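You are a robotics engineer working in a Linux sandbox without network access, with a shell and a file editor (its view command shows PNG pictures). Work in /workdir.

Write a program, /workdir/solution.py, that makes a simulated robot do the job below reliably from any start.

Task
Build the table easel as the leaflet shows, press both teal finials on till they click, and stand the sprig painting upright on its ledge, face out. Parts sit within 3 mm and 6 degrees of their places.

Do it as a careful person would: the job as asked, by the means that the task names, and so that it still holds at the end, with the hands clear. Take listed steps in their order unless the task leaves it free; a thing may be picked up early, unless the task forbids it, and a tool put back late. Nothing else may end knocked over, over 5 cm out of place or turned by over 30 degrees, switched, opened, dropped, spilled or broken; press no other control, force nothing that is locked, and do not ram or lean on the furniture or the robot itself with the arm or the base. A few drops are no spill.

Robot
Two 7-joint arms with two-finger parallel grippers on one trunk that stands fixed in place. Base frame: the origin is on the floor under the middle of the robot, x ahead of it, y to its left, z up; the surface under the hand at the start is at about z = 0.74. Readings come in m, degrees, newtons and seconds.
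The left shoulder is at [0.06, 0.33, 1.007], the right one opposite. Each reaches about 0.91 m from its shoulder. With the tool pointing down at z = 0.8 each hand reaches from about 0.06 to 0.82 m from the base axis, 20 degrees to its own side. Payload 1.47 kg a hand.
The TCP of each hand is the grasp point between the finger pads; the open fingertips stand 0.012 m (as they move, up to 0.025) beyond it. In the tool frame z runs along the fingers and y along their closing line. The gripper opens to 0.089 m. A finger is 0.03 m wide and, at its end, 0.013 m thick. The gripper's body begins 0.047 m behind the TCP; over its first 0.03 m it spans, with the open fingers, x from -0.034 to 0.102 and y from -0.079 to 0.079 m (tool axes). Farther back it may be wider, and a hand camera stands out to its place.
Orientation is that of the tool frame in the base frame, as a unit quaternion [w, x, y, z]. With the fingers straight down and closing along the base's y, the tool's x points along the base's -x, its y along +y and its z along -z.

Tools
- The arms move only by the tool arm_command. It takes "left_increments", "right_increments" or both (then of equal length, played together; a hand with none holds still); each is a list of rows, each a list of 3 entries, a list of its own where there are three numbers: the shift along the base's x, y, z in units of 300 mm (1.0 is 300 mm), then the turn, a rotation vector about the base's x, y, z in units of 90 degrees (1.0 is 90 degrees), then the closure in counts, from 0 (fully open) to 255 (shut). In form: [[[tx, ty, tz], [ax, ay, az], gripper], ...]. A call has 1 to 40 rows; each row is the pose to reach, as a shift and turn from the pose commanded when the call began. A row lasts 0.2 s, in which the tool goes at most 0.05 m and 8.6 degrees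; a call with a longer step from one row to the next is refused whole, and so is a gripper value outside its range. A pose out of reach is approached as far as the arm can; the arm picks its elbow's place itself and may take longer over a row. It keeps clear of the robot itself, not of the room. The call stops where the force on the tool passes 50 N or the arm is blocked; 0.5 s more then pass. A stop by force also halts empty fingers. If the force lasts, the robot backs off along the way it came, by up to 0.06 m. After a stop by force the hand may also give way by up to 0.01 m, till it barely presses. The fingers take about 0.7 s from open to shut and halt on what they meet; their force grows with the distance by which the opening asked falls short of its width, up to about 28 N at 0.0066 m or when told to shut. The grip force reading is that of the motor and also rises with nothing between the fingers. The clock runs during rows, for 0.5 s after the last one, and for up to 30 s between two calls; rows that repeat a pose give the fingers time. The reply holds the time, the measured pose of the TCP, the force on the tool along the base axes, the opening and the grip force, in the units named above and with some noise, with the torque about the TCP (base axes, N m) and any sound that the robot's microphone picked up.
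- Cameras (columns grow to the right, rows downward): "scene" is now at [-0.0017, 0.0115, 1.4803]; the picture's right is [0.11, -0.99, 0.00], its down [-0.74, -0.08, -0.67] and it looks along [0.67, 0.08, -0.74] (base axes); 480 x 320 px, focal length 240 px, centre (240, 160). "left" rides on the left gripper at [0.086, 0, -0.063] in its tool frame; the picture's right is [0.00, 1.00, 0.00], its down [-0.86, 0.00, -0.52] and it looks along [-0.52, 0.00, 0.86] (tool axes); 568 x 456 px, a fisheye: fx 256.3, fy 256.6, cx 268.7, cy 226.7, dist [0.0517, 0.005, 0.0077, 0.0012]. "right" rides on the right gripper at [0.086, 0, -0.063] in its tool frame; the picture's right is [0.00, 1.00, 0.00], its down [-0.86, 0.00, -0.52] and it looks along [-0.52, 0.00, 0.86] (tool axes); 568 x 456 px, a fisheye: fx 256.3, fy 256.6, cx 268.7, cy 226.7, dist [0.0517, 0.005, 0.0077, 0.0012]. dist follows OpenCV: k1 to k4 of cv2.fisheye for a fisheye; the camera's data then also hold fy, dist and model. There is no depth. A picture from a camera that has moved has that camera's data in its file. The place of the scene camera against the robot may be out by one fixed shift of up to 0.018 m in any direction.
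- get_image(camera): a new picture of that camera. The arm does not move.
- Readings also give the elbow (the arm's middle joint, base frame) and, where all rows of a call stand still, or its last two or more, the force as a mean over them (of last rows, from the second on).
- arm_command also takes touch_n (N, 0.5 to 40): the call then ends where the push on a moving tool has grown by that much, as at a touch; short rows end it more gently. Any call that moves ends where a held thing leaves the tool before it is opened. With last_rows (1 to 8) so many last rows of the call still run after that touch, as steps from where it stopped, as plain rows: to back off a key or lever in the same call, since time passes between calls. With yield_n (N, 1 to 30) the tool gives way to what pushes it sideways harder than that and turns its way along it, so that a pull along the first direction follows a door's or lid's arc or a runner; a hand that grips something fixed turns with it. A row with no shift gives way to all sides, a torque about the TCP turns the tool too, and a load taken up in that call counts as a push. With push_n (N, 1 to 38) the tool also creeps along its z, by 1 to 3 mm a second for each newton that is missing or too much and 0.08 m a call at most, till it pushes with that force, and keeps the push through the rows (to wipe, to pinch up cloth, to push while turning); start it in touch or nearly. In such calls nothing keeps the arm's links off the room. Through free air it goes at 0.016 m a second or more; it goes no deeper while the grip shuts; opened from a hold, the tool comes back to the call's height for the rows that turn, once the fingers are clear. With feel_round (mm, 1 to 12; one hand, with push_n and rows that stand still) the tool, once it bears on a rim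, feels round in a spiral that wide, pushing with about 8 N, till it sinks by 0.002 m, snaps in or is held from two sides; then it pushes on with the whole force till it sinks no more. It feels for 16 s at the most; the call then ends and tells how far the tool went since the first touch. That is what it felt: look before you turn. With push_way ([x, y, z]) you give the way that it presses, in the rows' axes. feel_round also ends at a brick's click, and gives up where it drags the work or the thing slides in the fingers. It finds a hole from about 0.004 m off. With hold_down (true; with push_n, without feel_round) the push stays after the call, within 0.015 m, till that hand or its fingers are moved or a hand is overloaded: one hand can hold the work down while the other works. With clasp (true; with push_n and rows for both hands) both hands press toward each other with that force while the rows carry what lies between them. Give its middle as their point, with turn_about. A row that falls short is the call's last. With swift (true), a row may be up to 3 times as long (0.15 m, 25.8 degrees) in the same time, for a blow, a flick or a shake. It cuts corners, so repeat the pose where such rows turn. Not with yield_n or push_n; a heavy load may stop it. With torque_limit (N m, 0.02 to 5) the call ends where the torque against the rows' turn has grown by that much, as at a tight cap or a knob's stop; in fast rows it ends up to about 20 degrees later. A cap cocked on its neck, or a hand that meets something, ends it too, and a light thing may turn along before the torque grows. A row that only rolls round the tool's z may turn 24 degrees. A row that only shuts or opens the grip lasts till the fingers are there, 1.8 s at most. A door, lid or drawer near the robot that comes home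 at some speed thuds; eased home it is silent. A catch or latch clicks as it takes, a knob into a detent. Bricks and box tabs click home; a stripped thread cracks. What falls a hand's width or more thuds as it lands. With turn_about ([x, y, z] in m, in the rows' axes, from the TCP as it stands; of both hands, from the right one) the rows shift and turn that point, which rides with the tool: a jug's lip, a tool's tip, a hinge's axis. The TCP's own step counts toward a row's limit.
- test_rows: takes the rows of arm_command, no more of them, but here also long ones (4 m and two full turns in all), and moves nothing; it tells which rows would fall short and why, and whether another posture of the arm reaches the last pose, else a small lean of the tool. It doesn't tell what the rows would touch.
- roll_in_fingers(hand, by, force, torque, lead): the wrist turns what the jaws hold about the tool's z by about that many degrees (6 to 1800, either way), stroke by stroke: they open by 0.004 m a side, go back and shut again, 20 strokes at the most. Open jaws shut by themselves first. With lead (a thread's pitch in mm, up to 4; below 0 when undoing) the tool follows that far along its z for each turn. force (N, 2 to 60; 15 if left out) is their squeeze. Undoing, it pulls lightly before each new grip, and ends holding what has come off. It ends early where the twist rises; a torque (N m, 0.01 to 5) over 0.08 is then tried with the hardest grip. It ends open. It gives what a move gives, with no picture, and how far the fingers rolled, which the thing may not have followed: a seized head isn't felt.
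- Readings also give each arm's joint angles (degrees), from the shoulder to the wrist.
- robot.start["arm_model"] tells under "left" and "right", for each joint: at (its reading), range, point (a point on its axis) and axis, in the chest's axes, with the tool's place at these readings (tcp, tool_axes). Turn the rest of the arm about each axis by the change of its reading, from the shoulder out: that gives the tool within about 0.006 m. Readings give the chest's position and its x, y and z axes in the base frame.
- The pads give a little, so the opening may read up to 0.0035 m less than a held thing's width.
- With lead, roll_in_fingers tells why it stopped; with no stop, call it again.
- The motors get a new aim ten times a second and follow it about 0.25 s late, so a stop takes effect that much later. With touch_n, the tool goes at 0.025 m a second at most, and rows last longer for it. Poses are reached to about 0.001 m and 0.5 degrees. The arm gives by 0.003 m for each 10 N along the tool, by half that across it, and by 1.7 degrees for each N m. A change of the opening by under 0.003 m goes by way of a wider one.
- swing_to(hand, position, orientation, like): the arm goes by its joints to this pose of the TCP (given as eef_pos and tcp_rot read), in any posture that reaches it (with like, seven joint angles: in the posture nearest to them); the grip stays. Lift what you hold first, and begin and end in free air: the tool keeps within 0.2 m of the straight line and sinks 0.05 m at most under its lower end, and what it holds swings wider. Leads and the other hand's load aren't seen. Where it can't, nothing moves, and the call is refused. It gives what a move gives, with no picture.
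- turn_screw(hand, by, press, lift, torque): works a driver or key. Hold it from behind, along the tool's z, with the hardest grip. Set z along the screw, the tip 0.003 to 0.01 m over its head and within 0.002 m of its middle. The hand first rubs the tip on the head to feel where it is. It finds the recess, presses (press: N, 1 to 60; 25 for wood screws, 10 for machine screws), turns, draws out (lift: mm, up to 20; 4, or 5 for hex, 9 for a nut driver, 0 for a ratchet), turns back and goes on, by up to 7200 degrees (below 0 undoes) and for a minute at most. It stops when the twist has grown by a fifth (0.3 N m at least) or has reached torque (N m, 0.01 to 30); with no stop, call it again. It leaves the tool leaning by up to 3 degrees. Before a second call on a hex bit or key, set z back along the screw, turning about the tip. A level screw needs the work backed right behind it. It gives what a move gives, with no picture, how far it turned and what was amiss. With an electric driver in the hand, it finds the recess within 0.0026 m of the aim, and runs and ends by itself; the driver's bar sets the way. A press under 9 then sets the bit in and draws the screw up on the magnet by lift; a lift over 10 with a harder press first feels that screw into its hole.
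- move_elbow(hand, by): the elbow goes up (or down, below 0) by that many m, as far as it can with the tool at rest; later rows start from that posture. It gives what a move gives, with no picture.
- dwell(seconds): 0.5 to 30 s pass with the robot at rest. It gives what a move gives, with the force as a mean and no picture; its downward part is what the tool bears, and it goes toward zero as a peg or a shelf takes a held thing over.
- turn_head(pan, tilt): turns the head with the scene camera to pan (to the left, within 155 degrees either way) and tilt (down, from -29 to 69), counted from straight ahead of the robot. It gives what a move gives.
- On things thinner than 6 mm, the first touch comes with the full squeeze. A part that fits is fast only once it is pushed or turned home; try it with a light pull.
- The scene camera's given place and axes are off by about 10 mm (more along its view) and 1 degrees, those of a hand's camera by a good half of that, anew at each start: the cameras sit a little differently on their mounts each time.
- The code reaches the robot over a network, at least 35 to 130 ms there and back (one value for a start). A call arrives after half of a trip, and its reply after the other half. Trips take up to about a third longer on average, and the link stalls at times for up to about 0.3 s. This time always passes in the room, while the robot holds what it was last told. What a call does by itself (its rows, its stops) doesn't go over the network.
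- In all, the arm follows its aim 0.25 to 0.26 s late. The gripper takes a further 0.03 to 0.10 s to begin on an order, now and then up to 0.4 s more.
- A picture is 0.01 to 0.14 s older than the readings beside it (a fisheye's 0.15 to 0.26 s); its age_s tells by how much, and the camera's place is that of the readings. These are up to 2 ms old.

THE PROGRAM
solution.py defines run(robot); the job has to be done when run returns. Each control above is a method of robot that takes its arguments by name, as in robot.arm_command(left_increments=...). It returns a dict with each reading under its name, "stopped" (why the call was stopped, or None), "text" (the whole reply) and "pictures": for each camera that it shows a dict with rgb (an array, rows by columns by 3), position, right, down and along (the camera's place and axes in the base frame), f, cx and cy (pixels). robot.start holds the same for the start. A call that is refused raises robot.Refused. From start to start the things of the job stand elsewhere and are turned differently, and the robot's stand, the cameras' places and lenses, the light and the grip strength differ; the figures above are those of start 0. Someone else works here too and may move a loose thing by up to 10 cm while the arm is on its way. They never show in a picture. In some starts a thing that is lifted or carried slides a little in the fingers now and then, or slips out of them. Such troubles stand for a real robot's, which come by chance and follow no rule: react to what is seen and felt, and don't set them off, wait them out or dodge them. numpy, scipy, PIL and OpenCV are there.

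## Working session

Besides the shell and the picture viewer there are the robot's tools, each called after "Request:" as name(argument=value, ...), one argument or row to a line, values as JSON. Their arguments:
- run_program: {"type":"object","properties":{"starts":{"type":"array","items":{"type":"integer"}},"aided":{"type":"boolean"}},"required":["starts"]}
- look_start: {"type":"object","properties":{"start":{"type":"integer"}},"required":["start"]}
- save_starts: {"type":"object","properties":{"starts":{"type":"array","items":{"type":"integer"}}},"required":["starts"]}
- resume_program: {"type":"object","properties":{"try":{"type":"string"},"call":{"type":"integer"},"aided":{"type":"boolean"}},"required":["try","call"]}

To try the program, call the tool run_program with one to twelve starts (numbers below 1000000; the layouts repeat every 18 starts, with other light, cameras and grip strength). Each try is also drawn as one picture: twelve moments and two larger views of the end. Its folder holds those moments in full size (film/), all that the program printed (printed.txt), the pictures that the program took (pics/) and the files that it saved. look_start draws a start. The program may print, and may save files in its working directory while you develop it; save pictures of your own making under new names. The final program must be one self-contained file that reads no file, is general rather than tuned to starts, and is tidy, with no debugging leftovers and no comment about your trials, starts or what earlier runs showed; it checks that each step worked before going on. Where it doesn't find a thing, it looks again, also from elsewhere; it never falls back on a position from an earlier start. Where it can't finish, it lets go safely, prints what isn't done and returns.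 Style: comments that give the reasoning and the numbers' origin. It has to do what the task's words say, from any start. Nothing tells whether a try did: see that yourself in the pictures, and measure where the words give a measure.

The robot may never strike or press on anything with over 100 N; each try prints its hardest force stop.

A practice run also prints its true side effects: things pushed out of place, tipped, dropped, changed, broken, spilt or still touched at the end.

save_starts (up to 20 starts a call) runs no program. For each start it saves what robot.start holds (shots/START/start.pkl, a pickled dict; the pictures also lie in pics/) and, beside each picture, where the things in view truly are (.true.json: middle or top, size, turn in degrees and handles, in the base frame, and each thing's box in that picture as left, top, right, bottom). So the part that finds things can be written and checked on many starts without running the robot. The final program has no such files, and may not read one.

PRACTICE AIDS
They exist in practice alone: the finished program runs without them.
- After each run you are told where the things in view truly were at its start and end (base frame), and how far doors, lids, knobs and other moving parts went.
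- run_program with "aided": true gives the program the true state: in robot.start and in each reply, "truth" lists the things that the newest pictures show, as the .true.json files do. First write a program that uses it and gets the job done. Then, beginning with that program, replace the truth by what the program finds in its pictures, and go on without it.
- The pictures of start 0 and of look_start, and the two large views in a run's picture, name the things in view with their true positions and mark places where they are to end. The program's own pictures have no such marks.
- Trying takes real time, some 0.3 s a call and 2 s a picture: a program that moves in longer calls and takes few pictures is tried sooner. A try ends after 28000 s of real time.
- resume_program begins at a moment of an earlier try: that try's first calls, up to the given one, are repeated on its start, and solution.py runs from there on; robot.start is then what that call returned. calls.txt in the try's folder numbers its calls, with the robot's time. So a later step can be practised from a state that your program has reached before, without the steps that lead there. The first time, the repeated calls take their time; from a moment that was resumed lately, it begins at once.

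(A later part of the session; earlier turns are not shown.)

```bash
cd /workdir; cat src/f_plan.py
```

```text
# ---------------------------------------------------------------- grasps and ways

class Grasp:
    """The tool's pose in a part's frame, the width that it holds, and a cost for a less sure hold."""

    def __init__(self, T, width, cost):
        self.pose, self.width, self.cost = T, width, cost
        self.kind = tuple(np.abs(T[:3, 3]).round(3))   # the same for its mirror images


def pinches(point, axis, down, width, below, leans, cost=0.0, offset=8):
    """Grasps that close along axis on a point, leaning about that axis from the direction down.

    The pads' lowest corner comes to lie below the point by below; a leaning pad takes the point
    toward that corner by up to offset. Sizes in mm; a pad is 30 wide.
    """
    grasps = []
    for lean in leans:
        aside, angle = offset * np.clip(lean / 30, -1, 1), np.radians(lean)
        depth = (below - 15 * abs(np.sin(angle)) + aside * np.sin(angle)) / np.cos(angle)
        T = shift(np.array(point) * MM) @ turn(axis, lean) @ pose(np.transpose([np.cross(axis, down), axis, down]))
        T = T @ shift(aside * MM, 0, depth * MM - tip_reach(width * MM))
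        grasps += [Grasp(T @ turn(Z, half), width * MM, cost + abs(lean) / 60) for half in (0, 180)]
    return grasps


LEANS = (0, 12, -12, 24, -24, 36, -36)
STEEP = LEANS + (48, -48, 58, -58)
DEPTHS = ((5, 0), (-0.5, 3))   # tips 2.5 mm over the ground, or, less sure, high enough to stand over the board's edge
LIFT = 0.03   # a part is first lifted straight up by this much: out of its block, or off what it lies on
SHOVE_GAP = 6 * MM   # fingers that are to push a part come down this far beside it
SHOVE_LEANS = sorted(itertools.product((0, 22, -22, 45, -45), repeat=2), key=lambda pair: np.hypot(*pair))[:-4]
FINIAL_BULGE = (0, 0, 15.5)

# Grasps that are firm enough to build a part in.
GRASPS = {
    # On the long peg's axis, deep enough to hold the plate and leave the peg clear of the palm.
    # Lying flat, it is taken across its flanks, square to the line that halves their taper, by a hand that
    # leans toward the top: leaning as far the other way then stands it up.
    SIDE: (pinches((24, 0, 135), Y, -Z, 12, 22, LEANS[:5])
           + [grasp for face in (1, -1) for z, cost in ((100, 2), (75, 2), (50, 2.3), (125, 3))
              for grasp in pinches((19.4 + 0.093 * (z - 100), 0, z), apply(turn(Y, 5.2), X), -face * Y,
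                                   44 - 0.335 * (z - 100), 3.5, face * np.array([0, 30, 38, 45, 52, 60]), cost)]),
    # In the middle, where the hand passes between the sides, or at an end, outside them.
    LEDGE: [grasp for y in (0, 64, -64) for below, cost in DEPTHS
            for grasp in pinches((-3.5, y, 7.5), X, -Z, 27, below, LEANS, cost + abs(y) / 32)],
    RAIL: [grasp for y in (0, 24, -24, 48, -48) for below, cost in DEPTHS
           for grasp in pinches((0, y, 7.5), X, -Z, 24, below, LEANS, cost + abs(y) / 30)],
    FINIAL: pinches(FINIAL_BULGE, Y, -Z, 23, 10, LEANS) + pinches(FINIAL_BULGE, Y, -Z, 23, 7.5, LEANS[:5], 1),
    # By the top edge only, so that the rear finger stays under the rail.
    PAINTING: pinches((0, 0, 95), X, -Z, 12, 11, LEANS[:3])}

# Grasps that only serve to lay a part down another way or elsewhere. A bar on its flank or its back is held
# by its upper half, so that it touches down before the leaning fingers do.
ON_FLANK, ON_CROWN = (-rest[2, :3] for rest in RESTS[FINIAL][1:3])   # down, as a finial has it that lies so
ASKEW = turn(Y, 6)[:3, :3]   # an overturned ledge lies aslant: pads quite flush with it would meet the ground
MAKESHIFTS = {
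    # On one of its edges, or leaning on something: by the plate, from all round.
    SIDE: [grasp for x, z, leans in ((24, 135, (36, 48, 60, 75, 90, 110, -36, -48, -60, -75, -90, -110)),
                                     (4, 70, (-30, -45, -60, -75, -90, -110, -130)),
                                     (30, 70, (30, 45, 60, 75, 90, 110, 130)))
           for lean in leans for grasp in pinches((x, 0, z), Y, apply(turn(Y, lean), -Z), 12, 12, [0])],
    # By any edge; near a corner, a hand that leans first one way and then the other turns it by a quarter.
    PAINTING: [Grasp(flip @ grasp.pose, grasp.width, grasp.cost) for flip in FLIPS[::2]
               for y, leans in ((0, (0, 25, -25, 45, -45)), (30, (0, -25, -45)), (-30, (0, 25, 45)))
               for grasp in pinches((0.5, y, 95), X, -Z, 12, 24, leans, abs(y) / 60)],
    LEDGE: [grasp for y in (0, 32, -32, 60, -60)
            for x, z, axis, down, width in ((-3.5, 32 / 3, X, -Z, 27), (-11, 10.5, Z, X, 21), (4, 6, Z, -X, 12),
                                            (-3.5, -0.5, ASKEW @ X, ASKEW @ Z, 27.5))
            for grasp in pinches((x, y, z), axis, down, width, 6, LEANS, abs(y) / 30)],
    RAIL: [grasp for y in (0, 24, -24, 48, -48) for grasp in pinches((-7, y, 6), Z, X, 12, 6, LEANS, abs(y) / 30)],
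    # From lying to upright the hand leans both ways, so first one corner of the pads and then the other
    # is the lowest: the offsets share the room under the bulge between them.
    FINIAL: (pinches(FINIAL_BULGE, Y, ON_FLANK, 23, 9.5, STEEP) + pinches(FINIAL_BULGE, Y, ON_CROWN, 23, 8, STEEP, 0, 9)
             + pinches(FINIAL_BULGE, Y, Z, 23, 5.5, STEEP, 1, 11) + pinches(FINIAL_BULGE, Y, -Z, 23, 10, STEEP[7:])
             + [grasp for down in (ON_FLANK, -Z)   # with the pads' very corner: that clears the ledge's lip
                for grasp in pinches(FINIAL_BULGE, Y, down, 23, 4.5, STEEP[:1] + STEEP[3:], 2, 11.8)]
             + pinches((0, 0, 11.5), Z, X, 23, 3.5, (0, 15, -15, 30, -30, 45, -45), 1)   # by its two ends
             + [grasp for lean, offset in ((25, -0.6), (32, 1.2), (40, 3), (48, 4.9), (55, 6.5))
                for grasp in pinches(FINIAL_BULGE, Y, ON_FLANK, 23, 10.2, [lean], 0, offset)])}


class Hold:
    """A grasp on a part at one place: the part's pose and the tool's, the opening to come and go with, the cost."""

    def __init__(self, arm, grasp, part_pose, opening=0.0, back=0.0, cost=np.inf):
        self.arm, self.grasp, self.part_pose = arm, grasp, part_pose
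        self.opening, self.back, self.cost = opening, back, cost
        self.lead_in = [np.eye(4)]   # shifts from the tool's pose by which the open fingers get there

    @property
    def tool(self):
        return self.part_pose @ self.grasp.pose

    @property
    def entry(self):
        return self.lead_in[0] @ self.tool

    @property
    def outside(self):
        return self.entry @ shift(0, 0, -self.back)


class Spot:
    """A part at a pose, and how each grasp of each arm would do there."""
    STEEPEST = 62   # degrees of lean beyond which the wrist comes too near the table

    def __init__(self, world, part, T, rise=LIFT, strict=True):
        """Plans are strict, to leave room and reach for a slide in the fingers; a grasp already made is not."""
        self.shape, self.pose, self.rise, self.strict, self.known = part.shape, T, rise, strict, {}
        self.solids, self.slabs, self.failures = world.solids(part), world.slabs(), part.failures

    def poses(self, grasp):
        return [self.pose @ S for S in SYMMETRIES[self.shape]]

    def ways(self, arm, grasp):
        """The like ways round to take a grasp, cheapest first: the tool upright and the wrist mid-range."""
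        if (arm, grasp) not in self.known:
            ways = []
            for T in self.poses(grasp):
                tool = T @ grasp.pose
                lean = 180 - tilt(tool)
                if lean < self.STEEPEST:
                    ways.append([lean / 25 + (arm.chain.roll(tool) / 2.6) ** 4, T, None])
            self.known[arm, grasp] = sorted(ways, key=lambda way: way[0])
        return self.known[arm, grasp]

    def least(self, arm, grasp):
        return min([way[0] for way in self.ways(arm, grasp)], default=np.inf)

    def best(self, arm, grasp):
        best = Hold(arm, grasp, self.pose)
        for way in self.ways(arm, grasp):
            if way[0] < best.cost:
                way[2] = way[2] or self.test(arm, grasp, way[1], way[0])
                best = min(best, way[2], key=lambda hold: hold.cost)
        return best

    def usable(self, options, most=None):
        """Those of the options (arm, grasp) that can be taken here."""
        return list(itertools.islice((option for option in options if self.best(*option).cost < np.inf), most))

    def test(self, arm, grasp, T, cost):
        """The hold with its cost, which is endless if the hand has no room or the arm no reach."""
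        hold = Hold(arm, grasp, T)
        tool = hold.tool
        hold.back = tip_reach(grasp.width) - apply(inverse(grasp.pose), self.shape.corners)[:, 2].min() + 0.025
        # A part is let down by touch, so a hand that has one already may as well reach the ground first.
        costs, least, lowest = {}, *np.multiply((2.5, 1.2) if self.strict else (1, -3.5), MM)
        if not arm.chain.near(tool) or clearance(apply(tool, hand_at(grasp.width).corners), self.slabs) < lowest:
            return hold
        for opening, narrowness in ((grasp.width + 0.018, 0), (grasp.width + 0.008, 0.5)) if grasp.width else ((0, 0),):
            skin = hand_at(opening).skin
            fouls = self.strict and opening and clearance(apply(tool, skin), self.shape.at(T), 0.01) < 2 * MM
            room = 0 if fouls else 0.01
            for P in ([tool @ shift(0, 0, -back) for back in np.arange(0, hold.back, 0.02)]
                      + [shift(0, 0, self.rise * share) @ tool for share in (0.5, 1)]):
                if room > least:
                    room = min(room, clearance(apply(P, skin), self.solids, 0.01))
            if room > least and clearance(apply(tool, skin), self.slabs, 0.01) > lowest:
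                costs[opening] = narrowness + 2.5 * (1 - room / 0.01)
        if not costs:
            return hold
        hold.opening = min(costs, key=costs.get)
        q = arm.chain.natural(tool, self.strict)
        for P in (tool, hold.outside, shift(0, 0, self.rise) @ tool):
            q = None if q is None else arm.chain.solve(P, q, strict=self.strict)
            if q is None or arm.chain.wrist_room(q, self.solids) < (0.01 if self.strict else 0.005):
                return hold
        stretch = max(0.0, np.radians(70) - q[3])   # a nearly straight arm is less exact
        hold.cost = cost + costs[hold.opening] + 1.5 * stretch
        return hold


class Scoop(Spot):
    """The painting, lying flat. It is too wide for the fingers, but where an edge overhangs, the lower finger
    of a leaning hand can lift that edge until the painting lies between the pads."""
    STEEPEST = 72

    def raising(self, grasp, degrees):
        """The motion that lifts the grasped edge about the opposite one, and a point of that edge's underside."""
        offset = apply(grasp.pose, (0, 0, 0.012)) - PAINTING.middle
        out = max((Y, -Y, Z, -Z), key=lambda way: way @ offset)
        down = -np.sign(self.pose[2, 0]) * X
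        axis = np.cross(down, out)
        under = PAINTING.middle + 6 * MM * down + axis * (axis @ offset)
        near, far = (apply(self.pose, under + sign * 51 * MM * out) for sign in (1, -1))
        return about(far, turn(self.pose[:3, :3] @ axis, degrees)), near

    def poses(self, grasp):
        overhangs = clearance(self.raising(grasp, 0)[1] - [0.01 * Z], self.solids + self.slabs) > 5 * MM
        return [self.raising(grasp, degrees)[0] @ self.pose for degrees in (35, 45, 55) if overhangs]

    def test(self, arm, grasp, T, cost):
        angle = angle_between(self.pose, T)
        # Wide enough for the upper finger to pass over the painting while the lower one passes under it.
        opening = (0.02 + 0.026 * np.sin(np.radians(angle))) / np.cos(np.radians(angle))
        slack = (opening - grasp.width) / 2   # the last of the lift is done by the closing finger
        up, near = T[:3, 0] * np.sign(T[2, 0]), self.raising(grasp, 0)[1]
        hold = Hold(arm, grasp, T)
        raised = apply(T @ inverse(self.pose), near)
        lead_in = [shift(apply(self.raising(grasp, degrees)[0], near) - raised + slack * up)
                   for degrees in np.linspace(-2.5, angle - np.degrees(slack / 0.102), 8)[:-1]] + hold.lead_in
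        entry = super().test(arm, Grasp(inverse(self.pose) @ lead_in[0] @ hold.tool, opening - 0.018, 0), self.pose, 0)
        enters = entry.cost < np.inf and entry.opening > opening - MM
        if enters and clearance(apply(T, PAINTING.skin), self.solids) > -MM:
            hold = super().test(arm, grasp, T, cost + entry.cost + angle / 15)
            hold.lead_in, hold.opening, hold.back = lead_in, opening, 0.035
        return hold


def lies_flat(part):
    return part.shape is PAINTING and bool(abs(part.pose[2, 0]) > 0.8)


def transfer(options, start, end):
    """The cheapest pair of holds at two spots with one of the options (arm, grasp); None if there is none."""
    def own(arm, grasp):
        return grasp.cost + 0.8 * start.failures[arm, grasp] if start.failures[grasp.kind] < 2 else np.inf

    def least(option):
        return own(*option) + start.least(*option) + end.least(*option)

    best, lowest = None, np.inf
    for option in sorted(options, key=least):
        if least(option) >= lowest:
            break
        take = start.best(*option)
        if take.cost < np.inf:
            give = end.best(*option)
            if own(*option) + take.cost + give.cost < lowest:
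                best, lowest = (take, give), own(*option) + take.cost + give.cost
    return best


def contact(skin, way, facing):
    """Where fingers that come along a way, aimed at a part's middle, meet it, and how low they reach there."""
    offsets = skin - skin.mean(0)
    lane = offsets[np.abs(offsets @ np.cross(Z, way)) < 14 * MM]
    reach = (lane @ facing).min()
    heights = lane[lane @ facing < reach + 4 * MM, 2]
    return skin.mean(0) + way * reach / (way @ facing) + Z * (heights.max() - min(8 * MM, np.ptp(heights) / 2 + 3 * MM))


def shove(arms, spot, point, way, length, facing, leans, overlap=8 * MM):
    """A hold with which shut fingers that face one level way push a part by length along another, or None.

    Their lowest overlap meets the part just over a point. Leans (backwards, sideways) are tried in their order.
    """
    across, pads = np.cross(Z, facing), np.vstack([pad.skin(2 * MM) for pad in hand_at(0).solids[:2]])
    upright = pose(np.transpose([np.cross(across, -Z), across, -Z]))
    for back, aside in leans:
        holds = []
        for quarter, arm in itertools.product((0, 90, 180, 270), arms):
            tool = turn(facing, aside) @ turn(across, -back) @ upright @ turn(Z, quarter)
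            tips = apply(tool, pads)
            tips = tips[tips[:, 2] < tips[:, 2].min() + overlap]
            front = facing * (tips @ facing).max() + across * (tips @ across).mean() + Z * tips[:, 2].min()
            tool = shift(point - front) @ tool
            stroke = []
            for ahead in np.linspace(-SHOVE_GAP, length, 2 + int(length / 0.03)):
                grasp = Grasp(inverse(spot.pose) @ shift(way * ahead) @ tool, 0, 0)
                stroke.append(spot.test(arm, grasp, spot.pose, (arm.chain.roll(tool) / 2.6) ** 4 + quarter % 180 / 90))
                if stroke[-1].cost == np.inf:
                    break
            stroke[0].cost = max(hold.cost for hold in stroke)
            holds.append(stroke[0])
        best = min(holds, key=lambda hold: hold.cost)
        if best.cost < np.inf:
            return best
    return None


def route(world, chain, start, goal, points, part=None):
    """Poses by which a tool gets from start to goal with its points clear of everything but a part, or None.

    It rises, crosses and sinks, or comes in level from the front. The lowest crossing wins, since a part
    that slips then falls least.
    """
    margin = 0.02   # also covers a part that slides in the fingers on the way
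    solids = world.obstacles(part)

    def room(T):
        return clearance(apply(T, points), solids, margin)

    def clear(poses, need):
        way = along(poses, 0.012, 6)
        q = chain.natural(poses[0], strict=False)
        if q is None:   # a leaning hand's posture is more surely found from the upright end
            way, q = way[::-1], chain.natural(poses[-1], strict=False)
        for T in way:
            q = None if q is None or room(T) < need else chain.solve(T, q, strict=False)
            if q is None or chain.wrist_room(q, solids) < 0.005:
                return False
        return True

    @functools.cache
    def exit_from(end, height, front):
        """The poses that lead from the start (0) or the goal (1) into free air at a height, or None."""
        T = (start, goal)[end]
        for back, righting in itertools.product((0, 0.04, 0.08), (0, 0.6) if tilt(T) < 160 else (0,)):
            ahead = shift(-front * world.board[:3, 0]) @ T @ shift(0, 0, -back)
            above = about(ahead[:3, 3], turn(unit(np.cross(T[:3, 2], -Z)), righting * (180 - tilt(T)))) @ ahead
            if height > ahead[2, 3]:
                above = chain.within_reach(shift(0, 0, height - ahead[2, 3]) @ above)
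            need = min(2.5 * MM, room(T) - 0.7 * MM)
            if above is not None and room(above) >= margin and clear([T, ahead, above], need):
                return ahead, above
        return None

    def cost(option):
        height, detour, front = option
        first, last = (apply(inverse(world.table), T[:3, 3])[0] for T in (start, goal))
        foremost = min(last - front, (first + last - front) / 2 + detour[0])
        brink = max(TABLE_FRONT * MM + 0.13 - foremost, 0) * bool(part)   # what fell off the table would be lost
        return height + 0.35 * np.hypot(*detour) + 0.5 * front + 1.5 * brink

    floor = min(start[2, 3], goal[2, 3])
    detours = [(0.0, 0.0)] + [(x, y) for x in (-0.2, -0.1, 0, 0.1) for y in (-0.14, 0, 0.14) if x or y]
    options = itertools.product(np.arange(floor, max(floor, 1.1) + 0.01, 0.02), detours, (0, 0.04, 0.07, 0.1))
    for height, detour, front in sorted(options, key=cost):
        first, last = exit_from(0, height, 0), exit_from(1, height, front)
        if first and last:
            middle = chain.halfway(first[1], last[1])
            middle[:2, 3] += detour
            if room(middle) >= margin and clear([first[1], middle, last[1]], margin):
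                return [*first, middle, *last[::-1], goal]
    return None


def passable(world, part, take, give, rise):
    """Whether there are ways to a hold, on with the part to another, and away again. What fails is struck out."""
    arm, hand = take.arm, hand_at(take.opening).skin
    laden = np.vstack([hand, apply(inverse(take.grasp.pose), part.shape.skin)])
    for hold, *leg in ((take, arm.rest, take.outside, hand), (give, give.outside, arm.rest, hand, part),
                       (give, shift(0, 0, LIFT) @ take.tool, shift(0, 0, rise) @ give.tool, laden, part)):
        if not route(world, arm.chain, *leg):
            hold.cost = np.inf
            return False
    return True
```

```bash
cd /workdir; cat dev/show.sh; grep -v "track\|confirm\|search\|^      " runs/048_start70/log.txt | cut -c1-210 | head -120
```

```text
#!/bin/bash
grep -v "track \(side\|finial\|rail\|ledge\|base\) s=0.[6-9]" /workdir/runs/$1*/log.txt | sed "s/truth:.*\(${2:-inting} [^;]*\);.*/truth: \1/; s/  */ /g" | grep -v "recover$\|audit$\|release$" | cut -c1-170
[65s c21 p7] calibrated 0.9
[132s c36 p14] calibrated 0.85
[200s c36 p14] STEP left side
[201s c36 p14]   pick side left at [556.2 189.9 899.5] lean 0 roll -16 grasp [ 24.    0.  138.2] open 30 cost 0.0
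[242s c45 p16]   gripped w=11.9 dq=[-22.   1.  23.  -0.  -6.   0.   4.]
[250s c47 p16]     STOPPED stopped in row 12 (left hand): the held thing left the tool; the commanded pose is now the measured one [553.5  39.5 936.6]
Trying again: the part slipped out.
[250s c47 p16]   recover
[250s c47 p16]   release
[252s c49 p16]   audit
[287s c58 p19]    truth: l side [532.  16. 770.] y-68 t90; l side [ 532. -190.  841.] y-90 t0;  ledge [592. 350. 756.] y-45 t0; p rail [678.  32. 752.] y74 t0; inting [ 667. -280.  801.] y-90 t90; finial [473. 
[288s c58 p19]   find
[343s c70 p24] STEP left side
[346s c70 p24]   pick side left at [547.2  42.1 790.7] lean 30 roll 54 grasp [15.1 22.1 53.5] open 79 cost 1.9
[374s c79 p26]   gripped w=59.2 dq=[-22.   6.  35.  -2. -24.  10.  12.]
[397s c87 p28]     feel 5N -> True short by [-0.3  0.  10.5] F=[-0.3  0.7  0.3] 
[397s c87 p28]   release
[404s c90 p29] STEP right side
[404s c90 p29]   pick side right at [ 556.1 -189.9  899.6] lean 0 roll 16 grasp [ 24.    0.  138.2] open 30 cost 0.0
[429s c100 p31]   gripped w=12.3 dq=[-19.   1.  20.  -0.  -5.   0.   4.]
[452s c107 p33]     feel 5N -> True short by [-0.3 -0.5  9.2] F=[0.8 0.4 1.5] 
[452s c107 p33]   release
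[457s c110 p34] STEP ledge
[464s c110 p34]   pick ledge left at [592.  349.6 772.7] lean 0 roll 47 grasp [-3.5  0.  27.7] open 45 cost 0.0
[487s c118 p36]   gripped w=27.2 dq=[-12.   1.  12.  -0.  -9.   0.   6.]
[520s c128 p38]     feel 5N -> True short by [-0.   0.5  8.3] F=[0.1 1.3 0.3] 
[520s c128 p38]   release
[527s c131 p39] STEP rail
[533s c131 p39]   pick rail left at [678.3  32.1 772.7] lean 0 roll 80 grasp [ 0.   0.  27.7] open 42 cost 0.3
[552s c138 p41]   gripped w=24.1 dq=[-14.   3.  26.  -1. -25.   3.  11.]
[555s c139 p41]     STOPPED stopped in row 8 (left hand): the held thing left the tool; the commanded pose is now the measured one [678.5  31.5 802.8]
Trying again: the part slipped out.
[555s c139 p41]   recover
[555s c139 p41]   release
[557s c141 p41]   audit
[590s c148 p44]    truth: l side [532.  42. 843.] y-90 t0; l side [532. -42. 843.] y-90 t0;  ledge [500.   0. 796.] y-90 t0; p rail [679.  32. 752.] y74 t0; inting [ 667. -280.  801.] y-90 t90; finial [473. 347
[591s c148 p44]   find
[637s c158 p49] STEP rail
[641s c158 p49]   pick rail left at [679.1  31.5 772.7] lean 0 roll 80 grasp [ 0.   0.  27.7] open 42 cost 0.3
[660s c166 p51]   gripped w=23.8 dq=[-14.   3.  25.  -1. -25.   3.  11.]
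[692s c174 p53]     feel 5N -> True short by [ 0.  -1.7 10.6] F=[ 0.4 -0.4  0.4] 
[692s c174 p53]   release
[698s c177 p54] STEP left finial
[700s c177 p54]   pick finial left at [ 476.2 -115.9  775.7] lean 0 roll 32 grasp [ 0.   0.  30.7] open 41 cost 0.0
[725s c186 p56]   gripped w=22.5 dq=[-19.   3.  23.  -1. -21.   2.  13.]
[735s c188 p56] INJECT drop of finial at row 5/8 [556.4  56.9 966.5]
[739s c189 p56]     heard: thud
Trying again: injected drop.
[741s c190 p56]   recover
[741s c190 p56]   release
[743s c192 p56]   audit
[775s c199 p59]    truth: l side [532.  42. 843.] y-90 t0; l side [532. -42. 843.] y-90 t0;  ledge [500.   0. 796.] y-90 t0; p rail [556.   0. 920.] y90 t0; inting [ 667. -280.  801.] y-90 t90; finial [473. 347
[776s c199 p59]   find
[841s c209 p64] STEP left finial
[841s c209 p64]   regrasp
[845s c209 p64]   pick finial left at [632.4 146.1 776.2] lean 25 roll 62 grasp [-16.4   0.   28.9] open 41 cost 1.0
[870s c217 p66]   gripped w=22.7 dq=[ 1.  0. -2. -0.  1. -0. -1.]
[873s c218 p66]   set_down
[898s c227 p68]     feel 5N -> True short by [-1.3 -0.  11.2] F=[ 0.2 -0.3  0.9] 
[900s c228 p68]   release
[903s c230 p68] STEP left finial
[905s c230 p68]   pick finial left at [473.2 347.2 775.7] lean 0 roll -5 grasp [ 0.   0.  30.7] open 41 cost 0.0
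[926s c236 p70]   gripped w=22.4 dq=[ 13.   0. -12.  -0.   5.   0.  -3.]
[969s c249 p73]     heard: snap
[969s c249 p73]     feel 5N -> True short by [ 1.2 -0.5 11. ] F=[-0.2  0.   0.1] heard: snap
[969s c249 p73]   press
[971s c250 p73]   release
[979s c253 p74] STEP right finial
[984s c253 p74]   pick finial left at [637.7 359.5 775.8] lean 0 roll 3 grasp [ 0.   0.  30.7] open 41 cost 0.0
[1008s c259 p76]   gripped w=22.7 dq=[  9.   1. -10.  -0.   8.   0.  -5.]
[1027s c261 p76]     STOPPED stopped in row 27 (left hand): the held thing left the tool; the commanded pose is now the measured one [ 554.4 -104.7  986.5]
[1027s c261 p76]     heard: thud
Trying again: the part slipped out.
[1027s c261 p76]   recover
[1027s c261 p76]   release
[1030s c263 p76]   audit
[1063s c270 p79]    truth: l side [532.  42. 843.] y-90 t0; l side [532. -43. 843.] y-90 t0;  ledge [500.   0. 797.] y-90 t0; p rail [556.  -1. 920.] y90 t0; inting [ 667. -280.  801.] y-90 t90; finial [557.  4
[1064s c270 p79]   find
[1122s c280 p84] STEP right finial
[1122s c280 p84]   regrasp
[1150s c280 p84]   pick finial left at [692.1  -0.  772.7] lean 0 roll 35 grasp [-15.3   0.   19. ] open 41 cost 0.7
[1189s c288 p86]   gripped w=22.8 dq=[-1. -0.  4.  0. -3. -0.  1.]
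[1191s c289 p86]   set_down
[1194s c290 p86]     STOPPED stopped in row 9 (left hand): the held thing left the tool; the commanded pose is now the measured one [698.2   4.3 827.4]
Trying again: the part slipped out.
[1194s c290 p86]   recover
[1194s c290 p86]   release
[1196s c292 p86]   audit
[1231s c299 p89]    truth: l side [532.  42. 843.] y-90 t0; l side [532. -43. 843.] y-90 t0;  ledge [500.   0. 797.] y-90 t0; p rail [556.  -1. 920.] y90 t0; inting [ 667. -280.  801.] y-90 t90; finial [557.  4
[1232s c299 p89]   find
[1285s c309 p94] STEP right finial
[1291s c309 p94]   pick finial right at [699.4 -14.9 775.8] lean 0 roll -39 grasp [ 0.   0.  30.7] open 41 cost 0.7
[1325s c319 p96]   gripped w=22.4 dq=[ -6.   1.  14.  -1. -13.   1.   5.]
[1332s c321 p96]     STOPPED stopped in row 12 (right hand): the held thing left the tool; the commanded pose is now the measured one [ 705.4 -185.7  914.3]
Trying again: the part slipped out.
[1332s c321 p96]   recover
[1332s c321 p96]   release
[1334s c323 p96]   audit
[1362s c330 p99]    truth: l side [532.  42. 843.] y-90 t0; l side [532. -43. 843.] y-90 t0;  ledge [500.   0. 797.] y-90 t0; p rail [556.  -1. 920.] y90 t0; inting [ 667. -280.  801.] y-90 t90; finial [557.  4
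[1362s c330 p99]   find
[1409s c340 p104] STEP right finial
[1410s c340 p104]   regrasp
[1414s c340 p104]   pick finial right at [726.6 -91.  772.4] lean 1 roll -143 grasp [-9.3  0.  -4.2] open 41 cost 1.4
[1437s c349 p106]   gripped w=23.3 dq=[-11.   3.  24.  -1. -24.   3.   9.]
[1439s c350 p106]   set_down
[1462s c359 p108]     feel 5N -> True short by [ 1.6 -0.3 10.6] F=[0.8 0.3 1.3] 
[1464s c360 p108]   release
[1466s c362 p108] STEP right finial
[1467s c362 p108]   regrasp
[1470s c362 p108]   pick finial left at [701.8 -76.3 777.2] lean 12 roll -88 grasp [-23.8   0.    8.4] open 41 cost 1.2
[1495s c370 p110]   gripped w=22.8 dq=[ -6.   1.  15.  -1. -16.   1.   6.]
[1498s c371 p110]   set_down
[1502s c372 p110]     STOPPED stopped in row 16 (left hand): the held thing left the tool; the commanded pose is now the measured one [699.  -29.8 858.5]
[1502s c372 p110]     heard: thud
Stopped: the part slipped out.
[1502s c372 p110]   release
Not done: right finial, painting.
[1513s c376 p110] end, clock 1105.0
```

```bash
cd /workdir; grep -n "centre" runs/048_start71/log.txt | head -3; awk '/centre/{c++} c>=1 && c<=4' runs/048_start71/log.txt | sed "s/truth:.*\(inting [^;]*\);.*/truth: \1/; s/  */ /g" | grep -v "track \(side\|finial\|rail\|ledge\|base\)" | cut -c1-200 | head -50; grep -l centre runs/*/log.txt
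```

```text
350:[2207s c565 p175]   centre
364:[2253s c581 p178]   centre
378:[2297s c593 p181]   centre
[2207s c565 p175] centre
[2207s c565 p175] push left way [-0. -1. -0.] len 4 at [509.1 231.7 850.9] z [-0. -0.3 -0.9] y [-0. -0.9 0.3]
[2207s c565 p175] push
[2219s c568 p175] feel 5N -> False short by [ 0.2 1.1 -0.4] F=[-1.2 -0.7 0. ] heard: snap
[2227s c574 p175] audit
[2251s c581 p178] track painting s=0.75 n=384 d=[0.6 3. 0. ] r=[ 0. -1.7 -0.1] err [-0.7 0.3 0.2] yaw -0.1
[2253s c581 p178] truth: inting [519. 153. 848.] y-90 t73
[2253s c581 p178] centre
[2253s c581 p178] push left way [-0. -1. -0.] len 3 at [509.2 230.9 851.2] z [-0. -0.3 -0.9] y [-0. -0.9 0.3]
[2253s c581 p178] push
[2262s c584 p178] feel 5N -> False short by [0.2 0.5 0.2] F=[-0.2 -0.2 -0.7] heard: snap
[2267s c586 p178] audit
[2295s c593 p181] track painting s=0.73 n=387 d=[0.4 2.3 0.5] r=[-0.1 -1.6 -0.2] err [-1.1 -0.7 0.9] yaw -0.2
[2297s c593 p181] truth: inting [519. 153. 848.] y-90 t73
[2297s c593 p181] centre
[2297s c593 p181] push left way [ 0. -1. -0.] len 2 at [509. 230. 851.4] z [ 0. -0.3 -0.9] y [ 0. -0.9 0.3]
[2297s c593 p181] push
[2309s c596 p181] feel 5N -> False short by [-1.5 0.4 -0.3] F=[-0.8 0. -0.2] heard: snap
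[2315s c599 p181] audit
[2345s c606 p184] track painting s=0.72 n=383 d=[ 0.6 2.2 -0.1] r=[-0.1 -1.5 -0.1] err [-0.9 -0.5 0.3] yaw -0.1
[2347s c606 p184] truth: inting [519. 153. 848.] y-90 t73
[2347s c606 p184] centre
[2347s c606 p184] push left way [ 0. -1. -0.] len 2 at [509. 230.1 851.4] z [ 0. -0.3 -0.9] y [ 0. -0.9 0.3]
[2347s c606 p184] push
[2359s c609 p184] feel 5N -> False short by [ 0. -0.6 -0.3] F=[ 0.1 0. -0.1] heard: snap
[2365s c613 p184] audit
[2394s c620 p187] track painting s=0.72 n=383 d=[ 0.5 2.3 -0.1] r=[ 0. -1.4 -0.1] err [-1. -0.5 0.3] yaw -0.0
[2397s c620 p187] truth: inting [519. 153. 848.] y-90 t73
runs/024_start21/log.txt
runs/048_start71/log.txt
```

```bash
cd /workdir; cat src/e_world.py
```

```text
# ---------------------------------------------------------------- what is where

class Step:
    """A step of the leaflet: a kind of part, its place on the base, and how far (mm) over that it engages."""

    def __init__(self, name, shape, foot, entry):
        self.name, self.shape, self.entry = name, shape, entry * MM
        self.place = self.final = shift(np.array(foot) * MM)
        if shape is PAINTING:
            # It is set down on its front bottom edge, leaning forward so that the hand clears the rail,
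            # and then tipped back about its rear bottom edge until it meets the sides' slope.
            self.final = self.place @ shift(5.5 * MM, 0, 0) @ turn(Y, 18.6) @ shift(-6 * MM, 0, 0)
            self.place = self.place @ shift(-5 * MM, 0, 0) @ turn(Y, -6) @ shift(5 * MM, 0, 0)


PAINTING_FOOT = (TOE_PEG[0] + LEDGE_LIP + 7.5, 0, TOE_PEG[2] + LEDGE_FLOOR)   # 1.5 mm clear of the lip
STEPS = [Step("left side", SIDE, (0, SPAN, 0), 12), Step("right side", SIDE, (0, -SPAN, 0), 12),
         Step("ledge", LEDGE, TOE_PEG, 9.5), Step("rail", RAIL, TOP_PEG, 20),
         Step("left finial", FINIAL, np.add(TOP_PEG, (0, SPAN, RAIL_THICK)), 8),
         Step("right finial", FINIAL, np.add(TOP_PEG, (0, -SPAN, RAIL_THICK)), 8),
         Step("painting", PAINTING, PAINTING_FOOT, 9)]


def resting(shape, rotation):
    """A part turned by rotation, with its middle over the origin and its lowest point at z = 0."""
    T = rotation @ shift(-shape.middle)
    return shift(0, 0, -apply(T, shape.corners)[:, 2].min()) @ T


# The ways in which a part can lie on a level surface, as turns from upright; the odd angles are
# those of the faces of its convex hull.
RESTS = {shape: [resting(shape, turn(axis, angle)) for axis, angle in turns] for shape, turns in {
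    BASE: [(Y, 0)],
    SIDE: [(X, 90), (X, -90)],
    LEDGE: [(Y, 0), (Y, -90), (Y, 90), (Y, 155.8)],
    RAIL: [(Y, 0), (Y, 90)],
    FINIAL: [(Y, 0), (Y, 77), (Y, 131), (Y, 180)],
    PAINTING: [(Y, 0), (Y, 90)]}.items()}

# From some rests (by their number) no grasp leads to upright. The part is then turned that way some
# 15 degrees past its tipping point and let go, high enough (mm) for the leaning fingers. A finial is
# laid into its next rest.
TIPPED = {(shape, number): shift(0, 0, height * MM) @ resting(shape, turn(Y, angle))
          for shape, number, angle, height in [(LEDGE, 1, -45, 3), (LEDGE, 2, 45, 3), (LEDGE, 3, 233, 12),
                                               (RAIL, 1, 47, 8), (FINIAL, 2, 77, 0), (FINIAL, 3, 131, 0)]}

# Turns that leave a part looking and working the same.
SYMMETRIES = {shape: [np.eye(4)] for shape in RESTS}
SYMMETRIES[FINIAL] = [turn(Z, angle) for angle in range(0, 360, 15)]
SYMMETRIES[RAIL] += [about(RAIL.middle, turn(axis, 180)) for axis in (X, Y, Z)]

# Turns that leave the painting's shape the same, and spots all over its sheet, to tell those apart by.
FLIPS = [about((0.5 * MM, 0, 51 * MM), turn(X, roll) @ turn(Z, half))
         for roll in (0, 90, -90, 180) for half in (0, 180)]
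SHEET = np.array([(-6, y, 51 + z) for y in range(-42, 43, 6) for z in range(-42, 43, 6)]) * MM

# What redness() gives for each part's colour under any of the lights; it tells the ledge from the rail.
TINTS = {BASE: (0.12, 0.42), SIDE: (0.14, 0.42), LEDGE: (0.32, 0.7), RAIL: (0.06, 0.25),
         FINIAL: (-0.9, -0.1), PAINTING: (0.02, 0.35)}

BEARS = {SIDE: (LEDGE, RAIL), LEDGE: (PAINTING,), RAIL: (FINIAL,), PAINTING: ()}

# How high over the board or the base a finial may come to lie: on them, on a block, on the ledge, on the rail.
PERCHES = np.array([0, 16, TOE_PEG[2] + LEDGE_FLOOR, TOP_PEG[2] + RAIL_THICK]) * MM

FOUND = 0.52   # a part that is there has a support of 0.6 to 0.9, a chance match less than 0.45


def misfit(shape, T, goal):
    """By how far (m) and how much (degrees) a part is off a goal, whichever of its like ways round it is."""
    degrees = min(angle_between(T, goal @ S) for S in SYMMETRIES[shape])
    if shape is FINIAL:
        degrees = tilt(inverse(goal) @ T)
    return np.linalg.norm(apply(T, shape.middle) - apply(goal, shape.middle)), degrees


def tilts_from_rests(shape, T):
    """By how much a part's pose is tilted against each of its rests."""
    return [min(tilt(T @ S @ inverse(rest)) for S in SYMMETRIES[shape]) for rest in RESTS[shape]]


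class Part:
    """A piece of the kit. It has no pose while it is lost or held; once built in, it has a step and a seat."""

    def __init__(self, shape, home=None):
        self.shape, self.name, self.home = shape, shape.name, home   # home: where on the board it is kept
        self.pose = self.last = None
        self.step = self.seat = None   # the seat is its pose on the base
        self.sure = False              # whether it is known which way round it lies
        self.held = False
        self.failures = collections.Counter()   # troubles for each arm and grasp; misses for each kind of grasp


class World:
    """The board and the parts, as last seen."""

    def __init__(self, board):
        self.base = Part(BASE, shift(-60 * MM, 0, 18 * MM))
        self.board = self.table = board   # the table's frame is where the board lay at first
        self.parts = [self.base, *(Part(SIDE, T) for T in SIDE_BLOCKS), Part(PAINTING, PAINTING_BLOCK),
                      Part(RAIL), Part(LEDGE), Part(FINIAL), Part(FINIAL)]
        self.painting, self.picture = self.parts[3], None   # the picture is its hues as it stood in its block

    def slabs(self):
        return [BOARD_SLAB.moved(self.board), TABLE_SLAB.moved(self.table)]

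    def bodies(self, *but):
        return [solid for part in self.parts if part.pose is not None and part not in but
                for solid in part.shape.at(part.pose)]

    def solids(self, *but):
        """All that stands on the table and the board, but the given parts."""
        return BOARD.at(self.board) + self.bodies(*but)

    def ground(self, points):
        """The points, let down onto the table, the board or the base."""
        points = np.array(points, float)
        points[..., 2] = self.board[2, 3] - 6 * MM
        for T, half in ((self.board, (0.16, 0.39)), (self.base.pose, (0.06, 0.08))):
            if T is not None:
                points[(np.abs(apply(inverse(T), points)[..., :2]) < half).all(-1), 2] = T[2, 3]
        return points

    def perch(self, point):
        """A point, let down onto the ground or, if one is within 6 mm of being under it, a block or a built part."""
        solids = BOARD.at(self.board) + [solid for part in self.built() if part.pose is not None
                                         for solid in part.shape.at(part.pose)]
        tops = [solid.high[2] for solid in solids
                if solid.high[2] < point[2] and solid.gap(np.array([[*point[:2], solid.high[2]]]))[0] < 6 * MM]
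        return np.r_[point[:2], max([self.ground(point)[2], *tops])]

    def obstacles(self, *but):
        """All that a moving hand must keep off, also the room in which a lost part may be standing."""
        unknown = [box((-120, 120), (-120, 120), (-300, np.ptp(self.whole(part)[0].corners[:, 2]) / MM + 20))
                   .moved(shift(self.ground(part.last[:3, 3]))) for part in self.lost() if part.last is not None]
        return self.solids(*but) + self.slabs() + unknown

    def built(self):
        return [part for part in self.parts if part.seat is not None]

    def open_steps(self):
        return [step for step in STEPS if all(part.step is not step for part in self.parts)]

    def lost(self):
        return [part for part in self.parts if part.pose is None and part.seat is None and not part.held]

    def put(self, part, T):
        """Note a pose, or with None that the part is lost; what is built on the base moves with it."""
        if T is None:
            part.last, part.sure = part.last if part.pose is None else part.pose, False
        part.pose = T
        if part is self.base:
            for other in self.built():
                other.pose = None if T is None else T @ other.seat

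    def whole(self, part, bare=False):
        """The shape to look for, and what else stands about. Unless bare, the base goes with what is built on it."""
        members = self.built() if part is self.base and not bare else []
        return part.shape.joined([(other.shape, other.seat) for other in members]), self.solids(part, *members)

    def follow_board(self, views, spread):
        """Measure the board anew, within about spread mm of where it was. False if it is not there."""
        fit = locate(BOARD, self.board, views, self.bodies(), (spread, 0.7 * spread, 0.7, 0.1, 0.1, spread / 14))
        if fit.support > FOUND - 0.1:
            self.board = level(fit.pose[:3, 3], heading(fit.pose))
        return fit.support > FOUND - 0.1

    def follow(self, part, views, screens=(), bare=False):
        """Measure a part anew near where it was. False if it is not there."""
        shape, others = self.whole(part, bare)
        fit = track(shape, part.pose, views, others + list(screens),
                    (0.7, 0.7, 0.3, 0.1, 0.1, 0.5), (6, 6, 0.3, 0.1, 0.1, 5))
        if fit.support < FOUND - 0.07:
            return False
        self.put(part, fit.pose)
        return True

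    def adopt(self, part, step, T):
        """Count a part as built in if it is within the task's bounds, less the error of measuring."""
        seat = step.final
        if part.shape is PAINTING:   # it may stand anywhere along the ledge for now
            seat = shift(0, np.clip(apply(inverse(self.base.pose) @ T, PAINTING.middle)[1], -0.02, 0.02), 0) @ seat
        offset, degrees = misfit(part.shape, T, self.base.pose @ seat)
        if offset > 2.5 * MM or degrees > 4.5:
            return False
        part.step, part.seat, part.pose = step, seat, self.base.pose @ seat
        return True

    def review(self, views, parts, strike=False):
        """Whether the pictures show built parts in their places. With strike, those that are not count as loose."""
        well = True
        for part in sorted(parts, key=lambda part: -STEPS.index(part.step)):
            fit = track(part.shape, part.pose, views, self.solids(part),
                        (0.7, 0.7, 0.7, 0.5, 0.5, 0.7), (3, 3, 4, 3, 3, 3))
            if fit.support > FOUND - 0.1 and self.adopt(part, part.step, fit.pose):
                continue
            well = False
            # What bears others, or has clicked on, cannot be taken up again without taking them along.
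            bound = part.shape is FINIAL or any(other.shape in BEARS[part.shape] for other in self.built())
            if strike and fit.count > 40 and (fit.support < 0.3 or fit.support > FOUND and not bound):
                part.step = part.seat = None
                self.put(part, fit.pose if fit.support > FOUND else None)
        return well

    def blocks(self):
        """The poses in which a side stands in one of their blocks."""
        return [self.board @ T @ turn(Z, half) for T in SIDE_BLOCKS for half in (0, 180)]

    def elbow_room(self, spot, solids):
        """How far a spot on the ground is from tall things and the table's edge; a hand needs 0.13 m at most."""
        brink = apply(inverse(self.table), spot)[0] - TABLE_FRONT * MM
        return min(clearance(spot + np.outer((0.06, 0.1, 0.14, 0.18), Z), solids, 0.13), brink + 0.02)

    def stages(self, part, near, rests):
        """Poses at which a part could be put down for a while, in its block or in a rest; handy ones first."""
        shape, solids = part.shape, self.solids(part)
        if shape is SIDE:
            yield from sorted((T for T in self.blocks() if clearance(apply(T, shape.skin), self.bodies(part)) > 0),
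                              key=lambda T: distance(T, near))
        ways = []
        for rest, yaw in itertools.product(rests, range(0, 360, 45)):
            if all(misfit(shape, turn(Z, yaw) @ rest, way)[1] > 20 for way, _ in ways):
                ways.append((turn(Z, yaw) @ rest, []))
        spots = apply(self.board, ground_grid((-0.135, -0.36), (0.14, 0.37), 0.03).reshape(-1, 3))
        middle = apply(near, shape.middle)
        costs = [0.25 * np.linalg.norm(spot - middle) - self.elbow_room(spot, solids) for spot in spots]
        for spot in spots[np.argsort(costs)]:
            for way, offered in ways:
                if all(np.linalg.norm(spot - old) > 0.08 for old in offered):
                    skin = apply(shift(spot) @ way, shape.skin)
                    if np.ptp(self.ground(skin)[:, 2]) < MM and clearance(skin, solids) >= 0.025:
                        offered.append(spot)
                        yield shift(spot) @ way

    def escapes(self, part):
        """Level pushes (way, length) that nothing stands against, those that bring a part most into the open first."""
        skin, solids, options = apply(part.pose, part.shape.skin), self.solids(part), []
        touching = min(clearance(skin, solids), 0) - 1.5 * MM
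        bounds = np.maximum((0.13, 0.36), np.abs(apply(inverse(self.board), skin.mean(0))[:2]) + 3 * MM)
        for way in (self.base.pose[:3, :3] @ turn(Z, yaw)[:3, 0] for yaw in range(0, 360, 30)):
            ends = []
            for length in np.arange(0.01, 0.125, 0.01):
                middle = apply(inverse(self.board), skin.mean(0) + way * length)
                if clearance(skin + way * length, solids) < touching:
                    break
                if length > 0.025 and np.all(np.abs(middle[:2]) < bounds):
                    shadow = self.ground(skin + way * length) * (1, 1, 0) + (self.board[2, 3] + 6 * MM) * Z
                    room = np.min([solid.gap(shadow) for solid in solids], axis=0)
                    ends.append((np.minimum(room, 0.035).mean() + 0.3 * min(room.min(), 0.03) - 0.03 * length
                                 + 0.2 * self.elbow_room(shadow.mean(0), solids), way, length))
            options += sorted(ends, key=lambda end: -end[0])[::4]
        return [option[1:] for option in sorted(options, key=lambda option: -option[0])]

    def slides(self, can_push):
        """Courses of pushes that take the flat painting to the table's front edge, short and roomy ones first.

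        Each is given as its first push (way, length, and the normal of the edge that is pushed) and the pose at
        its end. A pad that is flush with an edge keeps its hold when it pushes up to 27 degrees aslant.
        """
        step, T, solids = 0.01, self.painting.pose, self.solids(self.painting)
        middle, ahead = self.ground(apply(T, PAINTING.middle)), unit(T[:3, 1] * (1, 1, 0))
        axes, flat = np.array([ahead, np.cross(Z, ahead)]), level(middle, heading(T @ turn(Z, 90))) @ RESTS[PAINTING][1]
        column = np.vstack([apply(shift(0, 0, z) @ flat, PAINTING.skin) for z in (0.002, 0.03)])
        ridden = [solid for solid in solids if solid.gap(column).min() < -4 * MM]   # it can slide on over these
        others = [solid for solid in solids if solid not in ridden]
        touching = min(clearance(column, others), 4 * MM) - 1.5 * MM
        brink = apply(self.table, (TABLE_FRONT * MM, 0, -6 * MM))   # there it slopes from the board down to the table
        ramp = about(brink, turn(self.table[:3, 1], -7)) @ shift(0, 0, brink[2] - middle[2])

        @functools.cache
        def survey(*cell):
            offset = step * np.array(cell) @ axes
            x, y, _ = apply(inverse(self.table), middle + offset)
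            inside = x - TABLE_FRONT * MM   # at 13 to 23 mm a finger fits under it, and it is still safe from falling
            room = clearance(column + offset, others, 0.015)
            barred = room < touching or not 0.013 < inside < 0.33 or abs(y) > 0.4
            effort = np.inf if barred else 1 + 400 * (0.015 - room)
            return effort, clearance(column + offset, ridden) < 0, inside < 0.023

        queue, costs = [(0, (0, 0), None)], {}
        while queue:
            cost, origin, first = heapq.heappop(queue)
            if cost > costs.get(origin, np.inf):
                continue
            if survey(*origin)[2] and np.hypot(*origin) > 6 * survey(0, 0)[2]:   # not where it has just failed
                yield (unit(first[0] @ axes), step * np.hypot(*first[0]) * first[1], first[2] @ axes,
                       ramp @ shift(step * np.array(origin) @ axes) @ flat)
                continue
            for (i, j), slant in itertools.product(((1, 0), (-1, 0), (0, 1), (0, -1)), (0, 1, -1)):
                way = (2 * i - slant * j, 2 * j + slant * i) if slant else (i, j)
                fingers = middle + (step * np.array(origin) - 0.072 / (1 + abs(slant)) * np.array(way)) @ axes
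                if not (clearance(fingers + np.outer((0.01, 0.04), Z), others) > 0.018 if first
                        else can_push(unit(way @ axes), 0.02, (i, j) @ axes)):
                    continue
                total, cell, riding = cost + 15 + 10 * abs(slant), origin, survey(*origin)[1]
                for count in itertools.count(1):
                    cell, rode = (cell[0] + way[0], cell[1] + way[1]), riding
                    effort, riding, _ = survey(*cell)
                    total += effort * (1 + 1.5 * abs(slant))
                    if total == np.inf or riding and not rode:
                        break
                    if total < costs.get(cell, np.inf):
                        costs[cell] = total
                        heapq.heappush(queue, (total, cell, first or (way, count, (i, j))))

    def watch(self, view, *but):
        """Give up for lost the loose parts that a picture should show well and doesn't: someone moved them."""
        for part in self.parts[1:]:
            loose = part.pose is not None and part.seat is None
            if loose and part not in but and distance(view.pose, part.pose) < 0.33:
                fit = locate(part.shape, part.pose, [view], self.solids(part), (0.7, 0.7, 0.3, 0.2, 0.2, 0.5))
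                whole = len(part.shape.outline(apply(inverse(part.pose), view.eye))[0])
                if fit.count > 0.7 * whole and fit.support < 0.35:
                    self.put(part, None)

    def judge(self, part, guess, views, propped=False):
        """Fit a part near a guess; the support is marked down for a wrong colour or a place that is taken."""
        shape, others = self.whole(part)
        spread = (7, 7, 8, 12, 12, 6) if propped else (4, 4, 1, 0.3, 0.3, 15 if part.shape is FINIAL else 3)
        fit = locate(shape, guess, views, others, spread)
        low, high = TINTS[part.shape]
        tint = redness(part.shape, fit.pose, views, others)
        fit.support -= 3 * max(low - tint, tint - high, 0) + 0.05 * propped   # a freer fit finds more by chance
        sunk = np.min([solid.gap(apply(fit.pose, part.shape.skin)) for solid in others + self.slabs()], axis=0)
        fit.support -= 0.04 * np.clip(-sunk.min() / MM - 3.5, 0, 3)   # more than that is no error of measuring
        if (sunk < -3 * MM).mean() > 0.15 or fit.count < 30:
            fit.support = 0
        return fit

    def settled(self, shape, T):
        """The pose made exactly level and set on the ground, if it is within measuring error of that."""
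        for rest in RESTS[shape]:
            up = (T @ inverse(rest))[:3, 2]
            if shape is FINIAL:   # round: only the slope of its axis counts, and its y is taken level
                axis = T[:3, 2]
                if abs(tilt(T) - tilt(rest)) > 9:
                    continue
                flat = level(apply(T, shape.middle), np.degrees(np.arctan2(axis[1], axis[0])))
            elif up[2] > np.cos(np.radians(2.5)):
                flat = level(apply(T, shape.middle), heading(T @ inverse(rest)))
            else:
                continue
            for flat[:3, 3] in (self.ground(flat[:3, 3]), self.perch(flat[:3, 3])):
                if abs(apply(flat @ rest, shape.middle)[2] - apply(T, shape.middle)[2]) < 2.5 * MM:
                    return flat @ rest
        return T

    def variants(self, shape, T):
        """The other ways in which a part could lie at the same place, lengthwise as in T."""
        spot = (self.perch if shape is FINIAL else self.ground)(apply(T, shape.middle))
        if shape is FINIAL:
            upright, *aslant, head_down = RESTS[FINIAL]
            ways = [upright, head_down] + [turn(Z, yaw) @ rest for rest in aslant for yaw in range(0, 360, 45)]
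            return [shift(spot) @ way for way in ways]
        if shape in (LEDGE, RAIL):
            yaw = np.degrees(np.arctan2(-T[0, 1], T[1, 1]))
            return [level(spot, yaw + half) @ rest for rest in RESTS[shape] for half in (0, 180)[:1 + (shape is LEDGE)]]
        return []

    def confirm(self, part, guess, views):
        """Settle from close pictures just how a loose part lies. From afar a lip or a finial's foot hardly shows."""
        shape = part.shape
        propped = shape is not FINIAL and tilt(guess) > 1 and self.settled(shape, guess) is guess
        best = self.judge(part, guess, views, propped)
        others = [(T, False) for T in self.variants(shape, best.pose)]
        if propped and shape in (LEDGE, RAIL):
            others += [(best.pose @ about(shape.middle, turn(Y, roll) @ turn(Z, half)), True)
                       for roll in (0, 90, 180, 270) for half in (0, 180)]
        for T, aslant in others:
            if aslant != propped or np.any(np.array(misfit(shape, T, best.pose)) > (4 * MM, 25)):
                fit = self.judge(part, T, views, aslant)
                best = fit if fit.support > best.support + 0.01 else best
        part.sure = best.support > FOUND
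        if part.sure:
            T = self.settled(shape, best.pose)
            self.put(part, self.oriented(T, views) if shape is PAINTING else T)
        return part.sure

    def hues(self, T, views):
        """From yellow to purple, the hue at each spot of the painting's sheet; nan where no picture shows it."""
        spots, total, weights = apply(T, SHEET), 0, 0
        for view in views:
            squarely = np.maximum(unit(spots - view.eye) @ T[:3, 0] - 0.2, 0)
            weight = view.sees(spots, self.solids(self.painting)) * squarely
            _, green, blue = view.sample(view.smooth, view.project(spots)[None])[0].T + 10
            total, weights = total + weight * np.log(green / blue), weights + weight
        return total / np.where(weights > 0, weights, np.nan)

    def oriented(self, T, views):
        """The painting's pose, turned as its picture shows. If only its back shows, it has likely fallen forward."""
        def likeness(T):
            pairs = np.array([self.hues(T, views), self.picture])
            pairs = pairs[:, ~np.isnan(pairs).any(0)]
            if pairs.shape[1] < len(SHEET) / 3:
                return 0.5 + 0.05 * (T[2, 2] - T[0, 2])
            (seen, shared), (_, known) = np.cov(pairs)
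            return shared / np.sqrt(known * max(seen, 0.1 * known))   # plain wood is like nothing

        return max((T @ flip for flip in FLIPS), key=likeness)

    def guesses(self, part, sweep):
        """Likely poses of a part anywhere in a sweep, the likeliest first."""
        if part.home is not None:
            yield self.board @ part.home
        if part.last is not None:   # it may have dropped straight into its place
            yield from (self.base.pose @ step.final for step in self.open_steps() if step.shape is part.shape)
        if part.shape is FINIAL:
            spots = [spot for spot in sweep.teal_spots(PERCHES) if spot[2] - self.perch(spot)[2] < 0.022][:4]
            yield from itertools.chain(*zip(*(self.variants(FINIAL, shift(spot - FINIAL.middle)) for spot in spots)))
            return
        for rest in RESTS[part.shape]:
            for T in sweep.by_edges(part.shape, rest, 4):
                turned = about(apply(T, part.shape.middle), turn(Z, 180)) @ T
                if part is self.base:   # either way round it looks the same: the easel is to face the robot
                    yield min(T, turned, key=lambda T: angle_between(T, self.board))
                else:                   # from above, it hardly shows on which side the ledge's lip is
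                    yield from (T, turned)[:1 + (part.shape is LEDGE)]

    def tumbles(self, part, views):
        """Likely poses of a part that has fallen onto an edge or against something."""
        known = np.vstack([apply(self.board, BOARD.points)]
                          + [apply(other.pose, other.shape.points) for other in self.parts if other.pose is not None])
        taken = self.solids() + self.slabs()
        return poses_on_lines(part.shape, lines_in_space(views, known, taken)[:8], views, taken, 6)

    def search(self, parts, views, middle=None):
        """Look for lost parts in the pictures, all over the table or round a point."""
        centre, half = (self.board[:2, 3] - (0.05, 0), (0.26, 0.56)) if middle is None else (middle[:2], 0.2)
        sweep = Sweep(views, self.ground(ground_grid(centre - half, centre + half, Sweep.STEP)))
        for part in parts:
            fits, taken = [Fit(None)], self.solids(part)
            for T in self.guesses(part, sweep):
                if clearance(apply(T, [part.shape.middle]), taken) > -2 * MM:
                    fits.append(self.judge(part, T, views))
                # A finial fits fairly whichever way up, and one picture alone tells no height.
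                if fits[-1].support > FOUND + (0.25 if part.shape is FINIAL else 0.08) and fits[-1].count > 60:
                    break
            else:
                aslant = [shift(0, 0, 6 * MM) @ fit.pose for fit in sorted(fits[1:], key=lambda fit: -fit.support)[:3]]
                aslant += [] if part.shape in (BASE, FINIAL) else self.tumbles(part, views)
                fits += [self.judge(part, T, views, propped=True) for T in aslant]
            best = max(fits, key=lambda fit: fit.support)
            if best.support > FOUND:
                self.put(part, self.settled(part.shape, best.pose))
                untouched = part.home is not None and part.last is None
                part.sure = untouched and distance(part.pose, self.board @ part.home) < 5 * MM
```

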